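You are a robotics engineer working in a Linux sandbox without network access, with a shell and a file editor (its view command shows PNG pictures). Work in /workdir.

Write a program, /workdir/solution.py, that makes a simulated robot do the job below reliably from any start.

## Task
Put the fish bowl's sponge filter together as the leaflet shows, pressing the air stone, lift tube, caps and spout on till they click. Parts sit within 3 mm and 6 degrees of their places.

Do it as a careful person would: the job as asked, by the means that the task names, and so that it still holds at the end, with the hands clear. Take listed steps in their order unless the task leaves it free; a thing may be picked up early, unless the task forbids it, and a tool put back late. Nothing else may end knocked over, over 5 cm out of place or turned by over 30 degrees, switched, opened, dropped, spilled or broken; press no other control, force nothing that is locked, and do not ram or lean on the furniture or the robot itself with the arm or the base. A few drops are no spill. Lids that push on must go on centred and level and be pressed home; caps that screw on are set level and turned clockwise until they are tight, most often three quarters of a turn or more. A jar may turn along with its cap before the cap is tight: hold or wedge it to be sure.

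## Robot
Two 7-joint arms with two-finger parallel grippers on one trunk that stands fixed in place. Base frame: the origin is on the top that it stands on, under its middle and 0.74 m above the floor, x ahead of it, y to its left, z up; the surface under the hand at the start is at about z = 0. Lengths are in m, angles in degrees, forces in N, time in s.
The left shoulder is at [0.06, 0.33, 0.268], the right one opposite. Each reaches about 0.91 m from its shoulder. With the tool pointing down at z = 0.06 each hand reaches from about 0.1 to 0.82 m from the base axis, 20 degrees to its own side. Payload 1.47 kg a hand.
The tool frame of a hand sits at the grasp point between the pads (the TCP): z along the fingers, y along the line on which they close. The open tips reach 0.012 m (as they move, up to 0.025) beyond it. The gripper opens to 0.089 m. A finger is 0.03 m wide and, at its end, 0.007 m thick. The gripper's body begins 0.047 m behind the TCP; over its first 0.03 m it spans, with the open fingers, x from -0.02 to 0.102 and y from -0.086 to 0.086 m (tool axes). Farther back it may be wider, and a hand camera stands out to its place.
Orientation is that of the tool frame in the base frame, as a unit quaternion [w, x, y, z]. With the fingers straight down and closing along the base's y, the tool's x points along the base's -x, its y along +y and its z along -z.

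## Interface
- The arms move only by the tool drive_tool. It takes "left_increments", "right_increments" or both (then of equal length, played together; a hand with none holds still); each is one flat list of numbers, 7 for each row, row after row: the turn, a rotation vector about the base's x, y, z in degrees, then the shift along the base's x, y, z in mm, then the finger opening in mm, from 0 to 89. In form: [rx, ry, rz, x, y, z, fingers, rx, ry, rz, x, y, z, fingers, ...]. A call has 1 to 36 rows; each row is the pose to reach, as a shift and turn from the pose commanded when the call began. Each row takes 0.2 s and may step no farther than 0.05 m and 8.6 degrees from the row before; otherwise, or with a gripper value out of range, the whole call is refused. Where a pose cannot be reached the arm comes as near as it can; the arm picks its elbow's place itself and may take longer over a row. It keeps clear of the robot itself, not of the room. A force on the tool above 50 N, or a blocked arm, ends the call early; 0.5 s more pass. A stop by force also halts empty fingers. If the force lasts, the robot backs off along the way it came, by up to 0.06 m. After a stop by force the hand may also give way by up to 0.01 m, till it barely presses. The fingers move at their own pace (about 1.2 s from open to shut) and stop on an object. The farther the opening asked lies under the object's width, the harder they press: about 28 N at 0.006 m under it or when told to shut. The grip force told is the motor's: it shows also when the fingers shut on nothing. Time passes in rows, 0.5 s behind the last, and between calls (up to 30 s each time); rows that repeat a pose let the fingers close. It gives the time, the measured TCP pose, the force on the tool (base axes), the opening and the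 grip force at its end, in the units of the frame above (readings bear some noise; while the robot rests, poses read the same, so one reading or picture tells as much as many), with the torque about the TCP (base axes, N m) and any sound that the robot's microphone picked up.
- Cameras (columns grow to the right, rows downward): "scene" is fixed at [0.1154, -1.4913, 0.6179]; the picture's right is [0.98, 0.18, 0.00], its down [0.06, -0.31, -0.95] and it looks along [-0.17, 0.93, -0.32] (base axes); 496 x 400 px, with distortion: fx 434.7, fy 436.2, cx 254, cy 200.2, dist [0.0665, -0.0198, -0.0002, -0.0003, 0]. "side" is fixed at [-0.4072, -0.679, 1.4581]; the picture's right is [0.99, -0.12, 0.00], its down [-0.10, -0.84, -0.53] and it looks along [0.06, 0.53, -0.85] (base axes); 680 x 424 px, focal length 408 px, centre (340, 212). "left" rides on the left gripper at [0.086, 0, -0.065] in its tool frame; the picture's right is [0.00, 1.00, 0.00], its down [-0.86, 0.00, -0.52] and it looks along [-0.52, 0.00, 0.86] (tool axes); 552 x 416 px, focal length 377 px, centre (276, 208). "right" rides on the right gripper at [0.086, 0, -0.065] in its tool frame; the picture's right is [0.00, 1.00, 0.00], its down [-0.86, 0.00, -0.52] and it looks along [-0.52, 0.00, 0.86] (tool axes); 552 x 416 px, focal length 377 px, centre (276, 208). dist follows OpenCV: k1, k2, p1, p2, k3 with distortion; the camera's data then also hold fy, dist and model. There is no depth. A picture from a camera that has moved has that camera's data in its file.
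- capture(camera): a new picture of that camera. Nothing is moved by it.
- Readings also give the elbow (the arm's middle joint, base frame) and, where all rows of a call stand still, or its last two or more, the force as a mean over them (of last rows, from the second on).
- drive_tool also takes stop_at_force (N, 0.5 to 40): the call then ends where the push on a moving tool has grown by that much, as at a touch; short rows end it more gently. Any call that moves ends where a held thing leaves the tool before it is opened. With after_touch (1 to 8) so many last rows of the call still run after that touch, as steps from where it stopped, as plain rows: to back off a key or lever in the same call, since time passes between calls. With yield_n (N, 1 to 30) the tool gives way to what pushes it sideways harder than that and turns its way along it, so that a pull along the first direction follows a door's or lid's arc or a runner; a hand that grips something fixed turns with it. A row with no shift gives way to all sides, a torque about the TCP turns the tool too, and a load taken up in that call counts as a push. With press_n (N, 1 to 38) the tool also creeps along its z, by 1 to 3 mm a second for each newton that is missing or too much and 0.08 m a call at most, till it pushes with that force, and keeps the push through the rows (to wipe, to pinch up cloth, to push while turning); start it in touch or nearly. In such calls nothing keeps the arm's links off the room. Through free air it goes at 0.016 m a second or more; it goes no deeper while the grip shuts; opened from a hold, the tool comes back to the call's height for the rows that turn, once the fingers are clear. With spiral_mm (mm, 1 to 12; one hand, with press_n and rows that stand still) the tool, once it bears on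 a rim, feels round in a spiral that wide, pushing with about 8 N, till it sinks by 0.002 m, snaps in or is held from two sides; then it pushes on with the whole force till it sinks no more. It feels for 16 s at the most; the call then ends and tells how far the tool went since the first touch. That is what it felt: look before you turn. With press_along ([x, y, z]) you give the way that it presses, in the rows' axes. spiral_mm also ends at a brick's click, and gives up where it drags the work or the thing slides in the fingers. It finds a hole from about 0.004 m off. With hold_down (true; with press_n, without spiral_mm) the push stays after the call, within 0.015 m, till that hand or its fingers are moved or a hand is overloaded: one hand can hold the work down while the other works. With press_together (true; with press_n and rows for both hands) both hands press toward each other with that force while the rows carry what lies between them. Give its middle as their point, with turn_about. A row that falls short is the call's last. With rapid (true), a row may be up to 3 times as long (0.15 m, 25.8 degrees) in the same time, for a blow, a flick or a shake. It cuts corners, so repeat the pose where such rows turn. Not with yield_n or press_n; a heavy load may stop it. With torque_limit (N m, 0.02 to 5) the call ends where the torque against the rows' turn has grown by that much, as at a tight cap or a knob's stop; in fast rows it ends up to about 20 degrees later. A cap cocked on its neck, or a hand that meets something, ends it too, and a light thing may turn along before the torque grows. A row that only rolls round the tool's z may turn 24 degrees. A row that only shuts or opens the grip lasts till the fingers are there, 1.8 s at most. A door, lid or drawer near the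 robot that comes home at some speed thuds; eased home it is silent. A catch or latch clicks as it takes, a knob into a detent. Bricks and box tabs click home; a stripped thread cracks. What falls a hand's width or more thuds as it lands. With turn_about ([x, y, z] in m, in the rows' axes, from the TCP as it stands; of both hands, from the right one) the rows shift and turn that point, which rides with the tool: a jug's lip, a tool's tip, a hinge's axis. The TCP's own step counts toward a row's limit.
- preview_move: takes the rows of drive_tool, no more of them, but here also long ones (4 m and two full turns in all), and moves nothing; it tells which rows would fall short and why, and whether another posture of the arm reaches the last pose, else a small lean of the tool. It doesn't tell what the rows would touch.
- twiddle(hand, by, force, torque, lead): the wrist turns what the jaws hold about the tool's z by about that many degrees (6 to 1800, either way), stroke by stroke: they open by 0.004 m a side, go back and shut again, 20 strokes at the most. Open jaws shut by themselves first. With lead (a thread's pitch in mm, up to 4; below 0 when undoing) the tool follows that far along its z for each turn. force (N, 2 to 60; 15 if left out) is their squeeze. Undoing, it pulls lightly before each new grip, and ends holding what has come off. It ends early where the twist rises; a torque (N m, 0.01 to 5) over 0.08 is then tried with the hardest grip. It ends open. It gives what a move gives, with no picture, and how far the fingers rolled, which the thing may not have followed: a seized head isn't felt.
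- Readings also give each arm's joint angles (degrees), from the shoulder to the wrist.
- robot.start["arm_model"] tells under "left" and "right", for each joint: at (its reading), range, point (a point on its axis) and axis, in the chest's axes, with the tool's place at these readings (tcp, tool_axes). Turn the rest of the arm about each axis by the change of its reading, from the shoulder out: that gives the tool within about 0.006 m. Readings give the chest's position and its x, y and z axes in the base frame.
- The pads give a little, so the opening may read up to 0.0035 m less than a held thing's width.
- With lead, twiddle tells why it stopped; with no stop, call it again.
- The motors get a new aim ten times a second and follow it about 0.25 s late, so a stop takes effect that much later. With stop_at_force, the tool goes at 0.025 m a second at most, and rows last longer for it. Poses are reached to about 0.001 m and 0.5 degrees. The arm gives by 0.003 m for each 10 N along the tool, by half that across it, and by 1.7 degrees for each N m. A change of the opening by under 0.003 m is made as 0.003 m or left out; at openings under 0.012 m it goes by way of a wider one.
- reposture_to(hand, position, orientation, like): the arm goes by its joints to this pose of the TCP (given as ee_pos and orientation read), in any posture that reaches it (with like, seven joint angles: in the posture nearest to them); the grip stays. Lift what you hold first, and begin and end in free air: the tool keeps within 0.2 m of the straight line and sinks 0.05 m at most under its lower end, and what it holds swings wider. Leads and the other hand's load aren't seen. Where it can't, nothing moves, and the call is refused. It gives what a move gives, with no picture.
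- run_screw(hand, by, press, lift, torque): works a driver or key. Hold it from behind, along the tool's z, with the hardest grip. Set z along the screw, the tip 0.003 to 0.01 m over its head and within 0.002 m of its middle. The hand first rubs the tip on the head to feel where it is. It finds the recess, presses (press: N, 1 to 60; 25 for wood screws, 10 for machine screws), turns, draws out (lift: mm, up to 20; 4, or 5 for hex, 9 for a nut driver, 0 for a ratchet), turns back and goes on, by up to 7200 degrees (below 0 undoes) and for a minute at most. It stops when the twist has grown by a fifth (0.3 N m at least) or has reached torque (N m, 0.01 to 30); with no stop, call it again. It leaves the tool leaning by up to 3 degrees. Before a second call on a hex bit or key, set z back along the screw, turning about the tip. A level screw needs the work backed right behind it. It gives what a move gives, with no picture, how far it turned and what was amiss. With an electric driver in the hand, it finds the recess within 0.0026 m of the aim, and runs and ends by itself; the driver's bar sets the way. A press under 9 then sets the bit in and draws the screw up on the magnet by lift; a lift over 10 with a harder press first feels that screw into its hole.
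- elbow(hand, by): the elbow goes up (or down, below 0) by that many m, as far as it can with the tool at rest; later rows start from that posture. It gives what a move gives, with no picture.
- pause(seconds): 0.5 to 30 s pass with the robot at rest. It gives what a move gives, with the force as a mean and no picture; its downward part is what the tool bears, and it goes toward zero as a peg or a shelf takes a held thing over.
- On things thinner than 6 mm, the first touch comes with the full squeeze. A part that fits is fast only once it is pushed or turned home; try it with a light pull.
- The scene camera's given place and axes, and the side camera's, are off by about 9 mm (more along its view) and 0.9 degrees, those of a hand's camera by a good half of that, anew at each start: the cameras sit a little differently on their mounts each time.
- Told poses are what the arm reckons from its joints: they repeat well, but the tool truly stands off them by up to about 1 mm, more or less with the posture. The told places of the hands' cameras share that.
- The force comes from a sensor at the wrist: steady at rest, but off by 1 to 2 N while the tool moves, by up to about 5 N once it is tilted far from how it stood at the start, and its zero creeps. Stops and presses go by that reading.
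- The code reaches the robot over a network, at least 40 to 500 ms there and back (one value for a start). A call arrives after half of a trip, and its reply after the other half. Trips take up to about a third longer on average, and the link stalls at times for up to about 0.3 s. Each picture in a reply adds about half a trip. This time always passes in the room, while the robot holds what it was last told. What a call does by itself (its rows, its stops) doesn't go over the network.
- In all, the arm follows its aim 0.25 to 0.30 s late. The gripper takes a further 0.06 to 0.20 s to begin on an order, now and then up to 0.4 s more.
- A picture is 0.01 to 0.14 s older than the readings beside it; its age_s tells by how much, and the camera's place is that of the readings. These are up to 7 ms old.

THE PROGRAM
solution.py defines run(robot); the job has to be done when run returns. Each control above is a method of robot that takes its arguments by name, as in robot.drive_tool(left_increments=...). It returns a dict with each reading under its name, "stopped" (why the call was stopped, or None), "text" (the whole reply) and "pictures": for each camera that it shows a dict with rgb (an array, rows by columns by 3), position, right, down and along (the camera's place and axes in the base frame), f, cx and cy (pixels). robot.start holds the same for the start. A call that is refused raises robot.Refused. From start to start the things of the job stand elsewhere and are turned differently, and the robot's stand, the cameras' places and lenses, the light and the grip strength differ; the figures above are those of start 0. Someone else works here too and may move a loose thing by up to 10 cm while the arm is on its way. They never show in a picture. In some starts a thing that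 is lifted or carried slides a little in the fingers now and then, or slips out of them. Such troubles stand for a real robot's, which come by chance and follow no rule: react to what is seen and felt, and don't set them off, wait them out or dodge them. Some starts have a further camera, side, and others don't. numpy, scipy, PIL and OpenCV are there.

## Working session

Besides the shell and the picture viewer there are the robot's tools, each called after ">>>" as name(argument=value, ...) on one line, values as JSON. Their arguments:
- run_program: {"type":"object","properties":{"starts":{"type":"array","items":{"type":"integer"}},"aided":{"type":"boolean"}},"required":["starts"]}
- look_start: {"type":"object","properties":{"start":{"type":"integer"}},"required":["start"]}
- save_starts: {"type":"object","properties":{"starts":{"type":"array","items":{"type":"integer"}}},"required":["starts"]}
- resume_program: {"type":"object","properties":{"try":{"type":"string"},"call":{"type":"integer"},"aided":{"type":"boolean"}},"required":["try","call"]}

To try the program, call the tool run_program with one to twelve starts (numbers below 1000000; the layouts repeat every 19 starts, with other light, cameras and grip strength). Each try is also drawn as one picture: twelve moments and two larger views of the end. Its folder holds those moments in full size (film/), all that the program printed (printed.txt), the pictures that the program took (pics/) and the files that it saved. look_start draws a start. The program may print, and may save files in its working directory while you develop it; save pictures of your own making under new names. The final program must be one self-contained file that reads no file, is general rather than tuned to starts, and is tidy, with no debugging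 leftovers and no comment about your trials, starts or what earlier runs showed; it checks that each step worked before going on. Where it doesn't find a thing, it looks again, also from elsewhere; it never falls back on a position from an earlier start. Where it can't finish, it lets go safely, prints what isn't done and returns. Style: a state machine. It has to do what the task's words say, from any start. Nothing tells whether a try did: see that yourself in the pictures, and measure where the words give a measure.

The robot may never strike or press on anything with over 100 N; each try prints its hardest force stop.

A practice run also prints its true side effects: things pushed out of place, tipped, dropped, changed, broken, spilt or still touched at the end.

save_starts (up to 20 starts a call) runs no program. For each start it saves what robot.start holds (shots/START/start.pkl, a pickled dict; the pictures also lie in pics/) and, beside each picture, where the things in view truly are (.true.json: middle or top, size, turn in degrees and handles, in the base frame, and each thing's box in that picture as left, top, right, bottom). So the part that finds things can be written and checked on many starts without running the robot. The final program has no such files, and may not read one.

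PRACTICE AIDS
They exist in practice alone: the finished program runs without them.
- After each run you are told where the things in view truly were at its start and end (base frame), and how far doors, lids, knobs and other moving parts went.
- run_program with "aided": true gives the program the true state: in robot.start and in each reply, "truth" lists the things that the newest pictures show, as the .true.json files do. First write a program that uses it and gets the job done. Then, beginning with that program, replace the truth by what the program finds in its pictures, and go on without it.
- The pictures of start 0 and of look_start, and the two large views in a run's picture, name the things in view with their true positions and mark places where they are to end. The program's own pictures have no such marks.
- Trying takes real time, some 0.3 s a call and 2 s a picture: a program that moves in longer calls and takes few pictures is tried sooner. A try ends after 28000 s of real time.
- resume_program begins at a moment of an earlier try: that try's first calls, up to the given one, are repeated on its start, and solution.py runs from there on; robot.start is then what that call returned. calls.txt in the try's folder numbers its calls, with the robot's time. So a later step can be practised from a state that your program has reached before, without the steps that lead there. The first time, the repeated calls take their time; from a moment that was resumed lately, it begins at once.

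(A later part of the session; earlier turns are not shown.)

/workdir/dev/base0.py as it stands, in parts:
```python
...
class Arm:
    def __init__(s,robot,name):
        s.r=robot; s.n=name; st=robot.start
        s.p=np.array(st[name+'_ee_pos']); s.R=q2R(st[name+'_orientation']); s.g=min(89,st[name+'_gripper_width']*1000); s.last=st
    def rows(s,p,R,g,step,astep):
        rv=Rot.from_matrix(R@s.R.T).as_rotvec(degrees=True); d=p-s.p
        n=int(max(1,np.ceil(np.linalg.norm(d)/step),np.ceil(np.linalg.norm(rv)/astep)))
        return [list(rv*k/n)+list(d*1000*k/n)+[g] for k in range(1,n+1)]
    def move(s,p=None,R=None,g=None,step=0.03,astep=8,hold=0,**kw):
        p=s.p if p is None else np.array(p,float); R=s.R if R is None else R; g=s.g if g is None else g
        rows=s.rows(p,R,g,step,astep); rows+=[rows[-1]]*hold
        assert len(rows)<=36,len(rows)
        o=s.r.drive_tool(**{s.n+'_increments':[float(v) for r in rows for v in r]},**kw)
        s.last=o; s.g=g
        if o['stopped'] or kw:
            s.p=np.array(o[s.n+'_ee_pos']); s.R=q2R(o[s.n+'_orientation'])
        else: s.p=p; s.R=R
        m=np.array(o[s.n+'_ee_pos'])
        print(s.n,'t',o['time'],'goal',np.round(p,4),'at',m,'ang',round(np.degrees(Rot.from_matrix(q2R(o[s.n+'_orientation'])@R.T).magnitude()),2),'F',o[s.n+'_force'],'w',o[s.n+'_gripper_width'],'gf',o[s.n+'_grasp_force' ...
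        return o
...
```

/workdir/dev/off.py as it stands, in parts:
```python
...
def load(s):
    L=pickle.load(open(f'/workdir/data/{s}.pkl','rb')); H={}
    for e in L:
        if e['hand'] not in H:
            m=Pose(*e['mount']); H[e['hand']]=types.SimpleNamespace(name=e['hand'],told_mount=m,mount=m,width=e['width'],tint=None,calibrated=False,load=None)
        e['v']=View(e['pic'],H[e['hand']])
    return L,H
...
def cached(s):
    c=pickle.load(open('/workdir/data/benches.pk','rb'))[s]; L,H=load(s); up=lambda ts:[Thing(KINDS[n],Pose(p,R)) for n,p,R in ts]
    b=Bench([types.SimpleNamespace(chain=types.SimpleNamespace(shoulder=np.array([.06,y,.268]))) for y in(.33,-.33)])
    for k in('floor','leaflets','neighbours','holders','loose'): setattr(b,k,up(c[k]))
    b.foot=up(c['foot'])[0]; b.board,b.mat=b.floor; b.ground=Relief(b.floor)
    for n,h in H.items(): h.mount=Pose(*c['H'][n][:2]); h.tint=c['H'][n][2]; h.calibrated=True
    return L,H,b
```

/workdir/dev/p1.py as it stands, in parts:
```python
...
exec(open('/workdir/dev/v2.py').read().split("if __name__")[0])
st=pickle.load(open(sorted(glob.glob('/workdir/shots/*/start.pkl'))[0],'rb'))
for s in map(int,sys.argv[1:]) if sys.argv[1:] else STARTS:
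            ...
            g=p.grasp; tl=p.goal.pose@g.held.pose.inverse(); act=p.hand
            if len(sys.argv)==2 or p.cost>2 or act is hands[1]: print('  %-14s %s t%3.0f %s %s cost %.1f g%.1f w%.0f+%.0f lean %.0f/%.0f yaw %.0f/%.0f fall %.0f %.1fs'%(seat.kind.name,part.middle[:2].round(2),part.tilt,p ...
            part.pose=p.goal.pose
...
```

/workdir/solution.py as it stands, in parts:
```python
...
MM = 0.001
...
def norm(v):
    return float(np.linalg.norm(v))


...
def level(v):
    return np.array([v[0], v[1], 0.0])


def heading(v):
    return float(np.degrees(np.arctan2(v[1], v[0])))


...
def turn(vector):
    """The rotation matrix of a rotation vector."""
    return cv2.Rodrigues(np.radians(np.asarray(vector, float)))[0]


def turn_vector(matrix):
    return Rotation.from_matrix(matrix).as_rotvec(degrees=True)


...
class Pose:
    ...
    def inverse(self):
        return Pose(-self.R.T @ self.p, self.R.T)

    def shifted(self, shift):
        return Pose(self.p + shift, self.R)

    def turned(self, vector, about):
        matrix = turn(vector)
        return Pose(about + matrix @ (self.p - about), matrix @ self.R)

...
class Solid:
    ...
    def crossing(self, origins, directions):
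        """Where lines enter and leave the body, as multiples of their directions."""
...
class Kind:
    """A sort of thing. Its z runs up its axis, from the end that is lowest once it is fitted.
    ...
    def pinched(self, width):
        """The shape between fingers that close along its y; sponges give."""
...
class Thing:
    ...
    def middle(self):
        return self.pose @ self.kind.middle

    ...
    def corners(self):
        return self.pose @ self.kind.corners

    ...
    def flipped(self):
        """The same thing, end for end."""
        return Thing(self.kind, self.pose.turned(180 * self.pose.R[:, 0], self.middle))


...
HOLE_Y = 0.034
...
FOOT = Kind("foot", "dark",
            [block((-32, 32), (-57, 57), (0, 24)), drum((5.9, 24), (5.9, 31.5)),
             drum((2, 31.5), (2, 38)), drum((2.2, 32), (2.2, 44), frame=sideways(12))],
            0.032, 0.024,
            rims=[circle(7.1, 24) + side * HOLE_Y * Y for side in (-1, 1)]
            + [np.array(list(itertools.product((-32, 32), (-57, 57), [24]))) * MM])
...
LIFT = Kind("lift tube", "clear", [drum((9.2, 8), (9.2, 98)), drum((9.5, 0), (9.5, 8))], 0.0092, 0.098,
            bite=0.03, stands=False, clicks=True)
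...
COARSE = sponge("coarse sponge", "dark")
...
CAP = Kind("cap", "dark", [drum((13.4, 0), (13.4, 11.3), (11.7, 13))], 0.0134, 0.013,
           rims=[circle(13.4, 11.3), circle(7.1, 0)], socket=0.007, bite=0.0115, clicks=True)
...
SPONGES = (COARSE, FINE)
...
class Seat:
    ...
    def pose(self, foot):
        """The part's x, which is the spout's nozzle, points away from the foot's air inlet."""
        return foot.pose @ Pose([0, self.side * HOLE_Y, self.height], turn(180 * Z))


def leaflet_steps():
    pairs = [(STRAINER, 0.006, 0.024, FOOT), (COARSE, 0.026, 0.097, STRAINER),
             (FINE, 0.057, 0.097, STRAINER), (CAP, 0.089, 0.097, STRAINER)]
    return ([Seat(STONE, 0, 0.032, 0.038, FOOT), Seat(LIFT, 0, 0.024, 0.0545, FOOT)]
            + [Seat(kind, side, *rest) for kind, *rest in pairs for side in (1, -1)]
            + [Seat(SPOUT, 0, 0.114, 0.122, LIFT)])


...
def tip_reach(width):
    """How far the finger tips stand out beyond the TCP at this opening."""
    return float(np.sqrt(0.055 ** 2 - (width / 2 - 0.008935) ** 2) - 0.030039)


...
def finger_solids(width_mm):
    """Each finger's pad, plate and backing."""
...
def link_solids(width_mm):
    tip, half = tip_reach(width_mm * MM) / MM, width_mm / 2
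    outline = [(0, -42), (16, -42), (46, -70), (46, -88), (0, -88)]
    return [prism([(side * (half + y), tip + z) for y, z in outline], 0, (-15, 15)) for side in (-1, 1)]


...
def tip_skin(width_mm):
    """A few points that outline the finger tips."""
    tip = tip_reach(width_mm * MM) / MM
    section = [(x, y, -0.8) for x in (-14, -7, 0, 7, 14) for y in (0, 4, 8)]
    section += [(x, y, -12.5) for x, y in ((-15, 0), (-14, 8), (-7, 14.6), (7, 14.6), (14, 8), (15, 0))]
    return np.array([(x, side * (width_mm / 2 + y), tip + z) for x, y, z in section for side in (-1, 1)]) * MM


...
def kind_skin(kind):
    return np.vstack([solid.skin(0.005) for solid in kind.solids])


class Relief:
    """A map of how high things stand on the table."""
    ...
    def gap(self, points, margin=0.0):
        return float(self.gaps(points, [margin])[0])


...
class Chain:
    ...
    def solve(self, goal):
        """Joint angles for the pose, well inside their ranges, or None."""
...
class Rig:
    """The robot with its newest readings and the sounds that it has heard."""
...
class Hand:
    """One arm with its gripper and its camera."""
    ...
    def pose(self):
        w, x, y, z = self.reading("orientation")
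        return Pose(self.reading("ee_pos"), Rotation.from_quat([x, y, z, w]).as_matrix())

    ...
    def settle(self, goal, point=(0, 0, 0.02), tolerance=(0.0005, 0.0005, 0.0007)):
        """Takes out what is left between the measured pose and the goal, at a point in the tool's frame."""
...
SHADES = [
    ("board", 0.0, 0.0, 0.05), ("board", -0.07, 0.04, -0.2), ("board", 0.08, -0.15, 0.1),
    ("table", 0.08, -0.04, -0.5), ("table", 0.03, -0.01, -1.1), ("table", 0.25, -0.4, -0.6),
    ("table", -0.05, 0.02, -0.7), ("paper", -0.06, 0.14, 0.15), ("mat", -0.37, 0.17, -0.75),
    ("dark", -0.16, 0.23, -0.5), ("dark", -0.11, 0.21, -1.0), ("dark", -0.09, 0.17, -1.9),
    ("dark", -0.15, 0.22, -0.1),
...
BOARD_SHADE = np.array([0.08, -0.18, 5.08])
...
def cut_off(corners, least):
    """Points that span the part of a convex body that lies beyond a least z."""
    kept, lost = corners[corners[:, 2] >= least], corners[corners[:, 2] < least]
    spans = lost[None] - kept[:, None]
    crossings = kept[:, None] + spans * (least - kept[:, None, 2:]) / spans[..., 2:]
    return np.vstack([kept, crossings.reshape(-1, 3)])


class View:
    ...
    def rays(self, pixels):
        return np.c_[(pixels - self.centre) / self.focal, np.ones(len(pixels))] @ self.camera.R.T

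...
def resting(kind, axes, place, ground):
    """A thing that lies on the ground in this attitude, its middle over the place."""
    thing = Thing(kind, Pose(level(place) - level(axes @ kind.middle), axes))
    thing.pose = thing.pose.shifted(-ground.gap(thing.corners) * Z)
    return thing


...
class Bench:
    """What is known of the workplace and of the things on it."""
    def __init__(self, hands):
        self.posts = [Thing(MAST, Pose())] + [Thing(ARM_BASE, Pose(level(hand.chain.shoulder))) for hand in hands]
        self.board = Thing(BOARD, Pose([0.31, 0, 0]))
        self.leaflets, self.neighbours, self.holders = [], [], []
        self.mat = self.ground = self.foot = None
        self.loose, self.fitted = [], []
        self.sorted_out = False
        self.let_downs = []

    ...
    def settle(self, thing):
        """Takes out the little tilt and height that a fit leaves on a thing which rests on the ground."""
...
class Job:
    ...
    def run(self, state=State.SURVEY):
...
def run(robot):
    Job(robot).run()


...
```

```bash
cd /workdir && sed -i 's/p.goal.is_seat/p.goal.seat/g' dev/p1.py && (python3 dev/p1.py > /tmp/p1.txt 2>&1 &) ; cat > dev/mock.py <<'E'
# crude kinematic stand-in, only to smoke-test the program's logic:  mock.py start [drop:kind] [move:kind] [foot]
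import sys,os,pickle,glob,types
exec(open('/workdir/solution.py').read())
S=int(sys.argv[1]); EV=sys.argv[2:]; rng=np.random.default_rng(S)
KINDS={k.name:k for k in list(globals().values()) if isinstance(k,Kind)}
c=pickle.load(open('/workdir/data/benches.pk','rb'))[S]; up=lambda ts:[Thing(KINDS[n],Pose(p,R)) for n,p,R in ts]
floor,leaf,hold,loose,foot=up(c['floor']),up(c['leaflets']),up(c['holders']),up(c['loose']),up(c['foot'])[0]
ground=Relief(floor); stub=types.SimpleNamespace(ground=ground)
for t in loose:
    if t.kind in SPONGES+(CAP,) and t.tilt>120: t.pose=t.flipped().pose
    Bench.settle(stub,t)
COL={}
for n,r,b,g in SHADES: COL.setdefault(n,np.exp(BOARD_SHADE[2]+g+np.array([BOARD_SHADE[0]+r,0,BOARD_SHADE[1]+b]))-4)
st=pickle.load(open(sorted(glob.glob('/workdir/shots/*/start.pkl'))[0],'rb'))
class Mock:
    class Refused(Exception): pass
    def __init__(s):
        s.start=st; rig=Rig(s); s.h={n:Hand(rig,n) for n in('left','right')}; s.t=0; s.seats=leaflet_steps(); s.on=[]
        for h in s.h.values(): h.cmd=h.at=h.pose; h.w=.088; h.held=None; h.F=np.zeros(3); h.q=h.joints; h.true=h.told_mount@Pose(rng.normal(0,.003,3),turn(rng.normal(0,.3,3))); h.inn=None; h.ask=.088
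    def reply(s,stopped=None,heard=None):
        o=dict(time=s.t,stopped=stopped,heard=heard,text=stopped or '',pictures={})
        for n,h in s.h.items():
            q=h.chain.solve(h.at); h.q=h.q if q is None else q; x,y,z,w=Rotation.from_matrix(h.at.R).as_quat()
            o.update({n+'_ee_pos':h.at.p,n+'_orientation':[w,x,y,z],n+'_force':h.F,n+'_gripper_width':h.w,n+'_grasp_force':20.*(h.held is not None),n+'_joint angles':h.q})
        return o
    def preview_move(s,**a): return dict(text='fine')
    def reposture_to(s,hand,position,orientation,like):
        w,x,y,z=orientation; h=s.h[hand]; h.cmd=h.at=Pose(position,Rotation.from_quat([x,y,z,w]).as_matrix()); s.carry(h); return s.reply()
    def carry(s,h):
        if h.held: h.held.pose=h.at@h.rel
    def seat_of(s,t,r=.012):
        for k in s.seats:
            if k.kind is t.kind and k.part in(None,t) and norm(level(k.pose(foot).p-t.pose.p))<r and t.tilt<10: return k
    def block(s,h,pose,spiral):
        pen=-ground.gap(pose@tip_skin(round(h.w/MM))); t=h.held
        if t:
            n=Thing(t.kind,pose@h.rel); k=s.seat_of(n) or (h.inn if h.inn else None)
            if k:
                home=k.pose(foot).p; off=norm(level(n.pose.p-home)); high=n.pose.p[2]-home[2]
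                if high>k.depth: h.inn=None
                elif off<(.004 if spiral else .0008): h.inn=k
                return max(pen,(k.depth if not h.inn else .0015*(t.kind.clicks and t not in s.on))-high)
            if not any(norm(level(n.pose.p-x.pose.p))<.06 for x in hold): pen=max(pen,-ground.gap(n.corners))
        else:
            for k in s.seats:
                if k.part and norm(level(k.part.pose.p-pose.p))<.006 and h.w<.025: pen=max(pen,k.part.corners[:,2].max()-(pose.p[2]-tip_reach(h.w)))
        return pen
    def release(s,h):
        t=h.held; h.held=None; k=h.inn; h.inn=None
        if k: k.part=t; t.pose=Pose(k.pose(foot).p,turn(heading(t.pose.R[:,0])*Z))
        else:
            if ground.gap(t.corners)>.02 or (t.tilt<45 and not t.kind.stands): t.pose=resting(t.kind,turn(rng.uniform(0,360)*Z)@turn(90*Y)@turn(77.5*Z),t.middle,ground).pose
            Bench.settle(stub,t)
    def drive_tool(s,stop_at_force=None,press_n=None,spiral_mm=None,press_along=None,**a):
        (key,rows),=a.items(); h=s.h[key.split('_')[0]]; rows=np.reshape(rows,(-1,7)); assert 1<=len(rows)<=36
        last=np.zeros(7); o=h.cmd; heard=stopped=None; f0=h.F[2]
        for r in rows:
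            if norm(r[3:6]-last[3:6])>50 or norm(turn_vector(turn(r[:3])@turn(last[:3]).T))>8.6 or not 0<=r[6]<=89: raise s.Refused('row')
            last=r
        path=[Pose(o.p+r[3:6]*MM,turn(r[:3])@o.R) for r in rows]
        if spiral_mm: path=[o.shifted(-k*MM*Z) for k in range(80)]; stop_at_force=press_n
        noise=rng.normal(0,.0002,3)
        for p in path:
            s.t+=.2; pen=max(0,s.block(h,p.shifted(noise),spiral_mm)); h.cmd=p; h.at=p.shifted(noise+pen*Z); h.F=pen/.0005*Z; s.carry(h)
            if h.held and h.inn and h.held.kind.clicks and h.F[2]>15 and h.held not in s.on and h.held.pose.p[2]-h.inn.pose(foot).p[2]<.003: s.on.append(h.held); heard='snap'
            if stop_at_force and h.F[2]-f0>stop_at_force: stopped='force'; h.cmd=h.at.shifted(-.0004*Z); h.F=.8*Z; break
            if h.held and h.at.p[2]>.13 and len(rows)>8 and not stop_at_force and 'drop:'+h.held.kind.name.split()[0] in EV and ground.gap(h.held.corners)>.03 and norm(level(h.at.p-foot.pose.p))<.3:
                EV.remove('drop:'+h.held.kind.name.split()[0]); h.held.pose=h.held.pose.shifted(level(floor[0].pose@[-.06,-.1,0]-h.held.middle)); s.release(h); h.w=h.ask; return s.reply('left the tool','thud')
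        w=h.ask=rows[-1,6]*MM
        if h.held and w>h.w+.002: s.release(h)
        if not h.held:
            for t in loose:
                pts=h.at.inverse()@t.pose@kind_skin(t.kind); pts=pts[(abs(pts[:,0])<.015)&(pts[:,2]<tip_reach(w))&(pts[:,2]>-.02)&(abs(pts[:,1])<h.w/2)]
                if len(pts) and np.ptp(pts[:,1])>w+.002 and w<h.w:
                    t.pose=t.pose.shifted(-h.at.R[:,1]*(pts[:,1].max()+pts[:,1].min())/2); h.held=t; h.rel=h.at.inverse()@t.pose; h.w=w+.002 if t.kind in SPONGES else np.ptp(pts[:,1]); break
            else: h.w=w
        if h.held and 'foot' in EV and h.held.kind is COARSE:
            EV.remove('foot'); m=Pose([-.05,.04,0]).turned(15*Z,foot.pose.p)
            for t in [foot]+[k.part for k in s.seats if k.part]: t.pose=m@t.pose
        return s.reply(stopped,heard)
    def capture(s,camera):
        h=s.h[camera]; cam=h.at@h.true; W,Hh,f=552,416,377.; u,v=np.meshgrid(np.arange(W),np.arange(Hh)); rays=np.dstack([(u-275.5)/f,(v-207.5)/f,np.ones((Hh,W))])@cam.R.T
        depth=np.where(rays[...,2]<0,-cam.p[2]/np.minimum(rays[...,2],-1e-6),9); im=np.tile(COL['table'],(Hh,W,1)); wm=round(h.w/MM,1)
        things=floor+leaf[:1]+hold+[foot]+[t if t is not h.held or t.kind not in SPONGES else Thing(t.kind.pinched(h.w),Pose(t.pose.p,np.c_[np.cross(h.at.R[:,1],t.pose.axis),h.at.R[:,1],t.pose.axis])) for t in loose]+[Thing(Kind('f','dark',finger_solids(wm)+link_solids(round(wm))),h.at)]
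        for t in things:
            back=t.pose.inverse(); o=back@cam.p
            for so in t.kind.solids:
                P=cut_off(cam.inverse()@t.pose@so.corners,.02)
                if not len(P): continue
                px=P[:,:2]/P[:,2:]*f+[275.5,207.5]; m=np.zeros((Hh,W),np.uint8); cv2.fillConvexPoly(m,cv2.convexHull(px.astype(np.int32)),1); m=cv2.dilate(m,np.ones((3,3)))>0
                d=rays[m]@back.R.T; e,l=so.crossing(o,d); ok=(e<l)&(e>0)&(e<depth[m]); p=o+d*np.where(ok,e,0)[:,None]
                n=so.planes[(p@so.planes[:,:3].T+so.planes[:,3]).argmax(1),:3]; sh=(.72+.28*(n@t.pose.R[2]))*(.3 if t.kind.name=='f' else 1); r=np.hypot(p[:,0],p[:,1])
                if t.kind.socket: sh=np.where((n[:,2]<-.9)&(r<t.kind.socket),.3*sh,sh)
                if t.kind.name.endswith('sponge'): sh=np.where((abs(n[:,2])>.9)&(r<.0073),.3*sh,sh)
                if t.kind is FOOT: sh=np.where((n[:,2]>.9)&(np.hypot(p[:,0],abs(p[:,1])-HOLE_Y)<.0071),.1,sh)
                if t.kind is LIFT: sh=np.where(p[:,2]<.008,.75*sh,sh)
                idx=tuple(k[ok] for k in np.nonzero(m)); depth[idx]=e[ok]; im[idx]=COL[t.kind.colour]*sh[ok,None]
        told=h.at@h.told_mount; im=cv2.GaussianBlur(im,(0,0),.6)+rng.normal(0,1,im.shape)
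        tr=[dict(name=t.kind.name,centre=t.middle.round(3).tolist(),tilt=round(t.tilt),yaw=0) for t in loose]
        return dict(s.reply(),truth=tr,pictures={camera:dict(rgb=im.clip(0,255).astype(np.uint8),position=told.p,right=told.R[:,0],down=told.R[:,1],along=told.R[:,2],f=f,cx=276,cy=208)})
d=f'/tmp/mock{S}'; os.system(f'rm -rf {d}; mkdir {d}'); os.chdir(d); m=Mock(); run(m); print('seated',sum(k.part is not None for k in m.seats),'snapped',len(m.on))
E
time python3 dev/mock.py 3; grep -A12 Traceback /tmp/mock3/log.txt | head -40; tail -1 /tmp/mock3/log.txt
```

```text
inspect: the left arm finds no way there
inspect: the left arm finds no way there
inspect: the left arm finds no way there
inspect: the left arm finds no way there
inspect: the left arm finds no way there
inspect: the left arm finds no way there
inspect: the left arm finds no way there
not done: air stone, lift tube, strainer tube, strainer tube, coarse sponge, coarse sponge, fine sponge, fine sponge, cap, cap, spout
seated 0 snapped 0
END t 293 calls 203 pics 42 setbacks 7 cpu 37
real	0m35.201s
user	0m37.112s
sys	0m0.358s
```

```bash
cd /workdir; ls; wc -l src/*; cat /tmp/p1.txt | tail -60; nproc; free -g
```

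```text
data
dev
pics
runs
shots
showtruth.py
solution.py
src
start0
  390 src/p0_geometry.py
  353 src/p1_motion.py
  338 src/p2_vision.py
  197 src/p3_bench.py
  264 src/p4_plan.py
  545 src/p5_job.py
 2087 total
start 0
  air stone      [ 0.26 -0.1 ] t 90 r SEAT cost 5.3 g1.2 w10+14 lean 50/40 yaw 80/-30 fall 0 0.2s
  cap            [ 0.25 -0.15] t  0 l SEAT cost 1.3 g0.1 w27+14 lean 0/0 yaw 0/-105 fall 0 1.0s
  spout          [ 0.17 -0.08] t 90 l rest[ 0.26 -0.2 ]90 cost 12.9 g0.0 w43+14 lean 10/13 yaw 155/180 fall 0 4.6s
  spout          [ 0.24 -0.2 ] t 90 l rest[ 0.32 -0.17]90 cost 10.6 g0.0 w43+14 lean 12/13 yaw 180/150 fall 0 4.1s
  spout          [ 0.3  -0.16] t 90 l SEAT cost 6.9 g1.4 w43+14 lean 46/45 yaw 145/90 fall 0 4.1s
start 1
  air stone      [0.23 0.04] t 90 r rest[ 0.31 -0.1 ]90 cost 9.7 g1.5 w22+9 lean 10/10 yaw 153/-150 fall 0 3.4s
  air stone      [ 0.3  -0.09] t 90 r SEAT cost 4.7 g1.2 w10+14 lean 50/40 yaw 120/-30 fall 0 0.2s
  fine sponge    [ 0.24 -0.26] t 19 l SEAT cost 1.8 g0.0 w45+14 lean 1/20 yaw 178/105 fall 0 1.0s
  cap            [0.31 0.05] t  0 l SEAT cost 1.2 g0.5 w27+14 lean 0/0 yaw -0/-105 fall 0 0.5s
  cap            [ 0.26 -0.05] t  0 l SEAT cost 0.4 g0.1 w27+14 lean 0/0 yaw 120/-105 fall 0 0.3s
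start 2
  air stone      [ 0.19 -0.14] t 90 l SEAT cost 6.5 g1.3 w10+14 lean 45/45 yaw -46/45 fall 0 2.0s
  lift tube      [ 0.32 -0.03] t  0 l SEAT cost 0.4 g0.0 w18+14 lean 10/10 yaw 0/75 fall 0 0.8s
  coarse sponge  [0.17 0.26] t  0 r SEAT cost 4.2 g0.0 w45+14 lean 20/20 yaw 150/120 fall 0 8.9s
  cap            [ 0.13 -0.03] t  0 r SEAT cost 3.0 g1.0 w27+14 lean 10/10 yaw -165/-60 fall 0 0.5s
start 3
  air stone      [ 0.26 -0.23] t 90 l rest[ 0.18 -0.22]90 cost 7.9 g0.0 w10+14 lean 0/0 yaw 101/-180 fall 0 2.4s
  air stone      [ 0.19 -0.22] t 90 l SEAT cost 3.7 g1.3 w10+14 lean 50/40 yaw 0/45 fall 0 0.2s
  lift tube      [ 0.32 -0.13] t  0 l SEAT cost 0.0 g0.0 w18+14 lean 0/0 yaw 0/-180 fall 0 0.1s
  strainer tube  [0.26 0.08] t  0 l SEAT cost 1.0 g0.0 w14+14 lean 10/10 yaw 135/-90 fall 0 1.1s
  strainer tube  [0.32 0.08] t  0 l SEAT cost 0.4 g0.0 w14+14 lean 0/0 yaw 15/90 fall 0 0.7s
  coarse sponge  [0.2  0.19] t  0 l SEAT cost 1.8 g0.0 w45+14 lean 30/30 yaw 135/-120 fall 0 1.3s
  coarse sponge  [0.36 0.24] t  0 l SEAT cost 0.8 g0.0 w45+14 lean 10/10 yaw 105/75 fall 0 0.8s
  fine sponge    [ 0.13 -0.05] t 10 l SEAT cost 1.4 g0.0 w45+14 lean 11/20 yaw 161/90 fall 0 0.6s
  fine sponge    [ 0.31 -0.31] t 12 l SEAT cost 0.6 g0.0 w45+14 lean 3/10 yaw 104/90 fall 0 1.0s
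2
               total        used        free      shared  buff/cache   available
Mem:               3           0           3           0           0           3
Swap:              0           0           0
```

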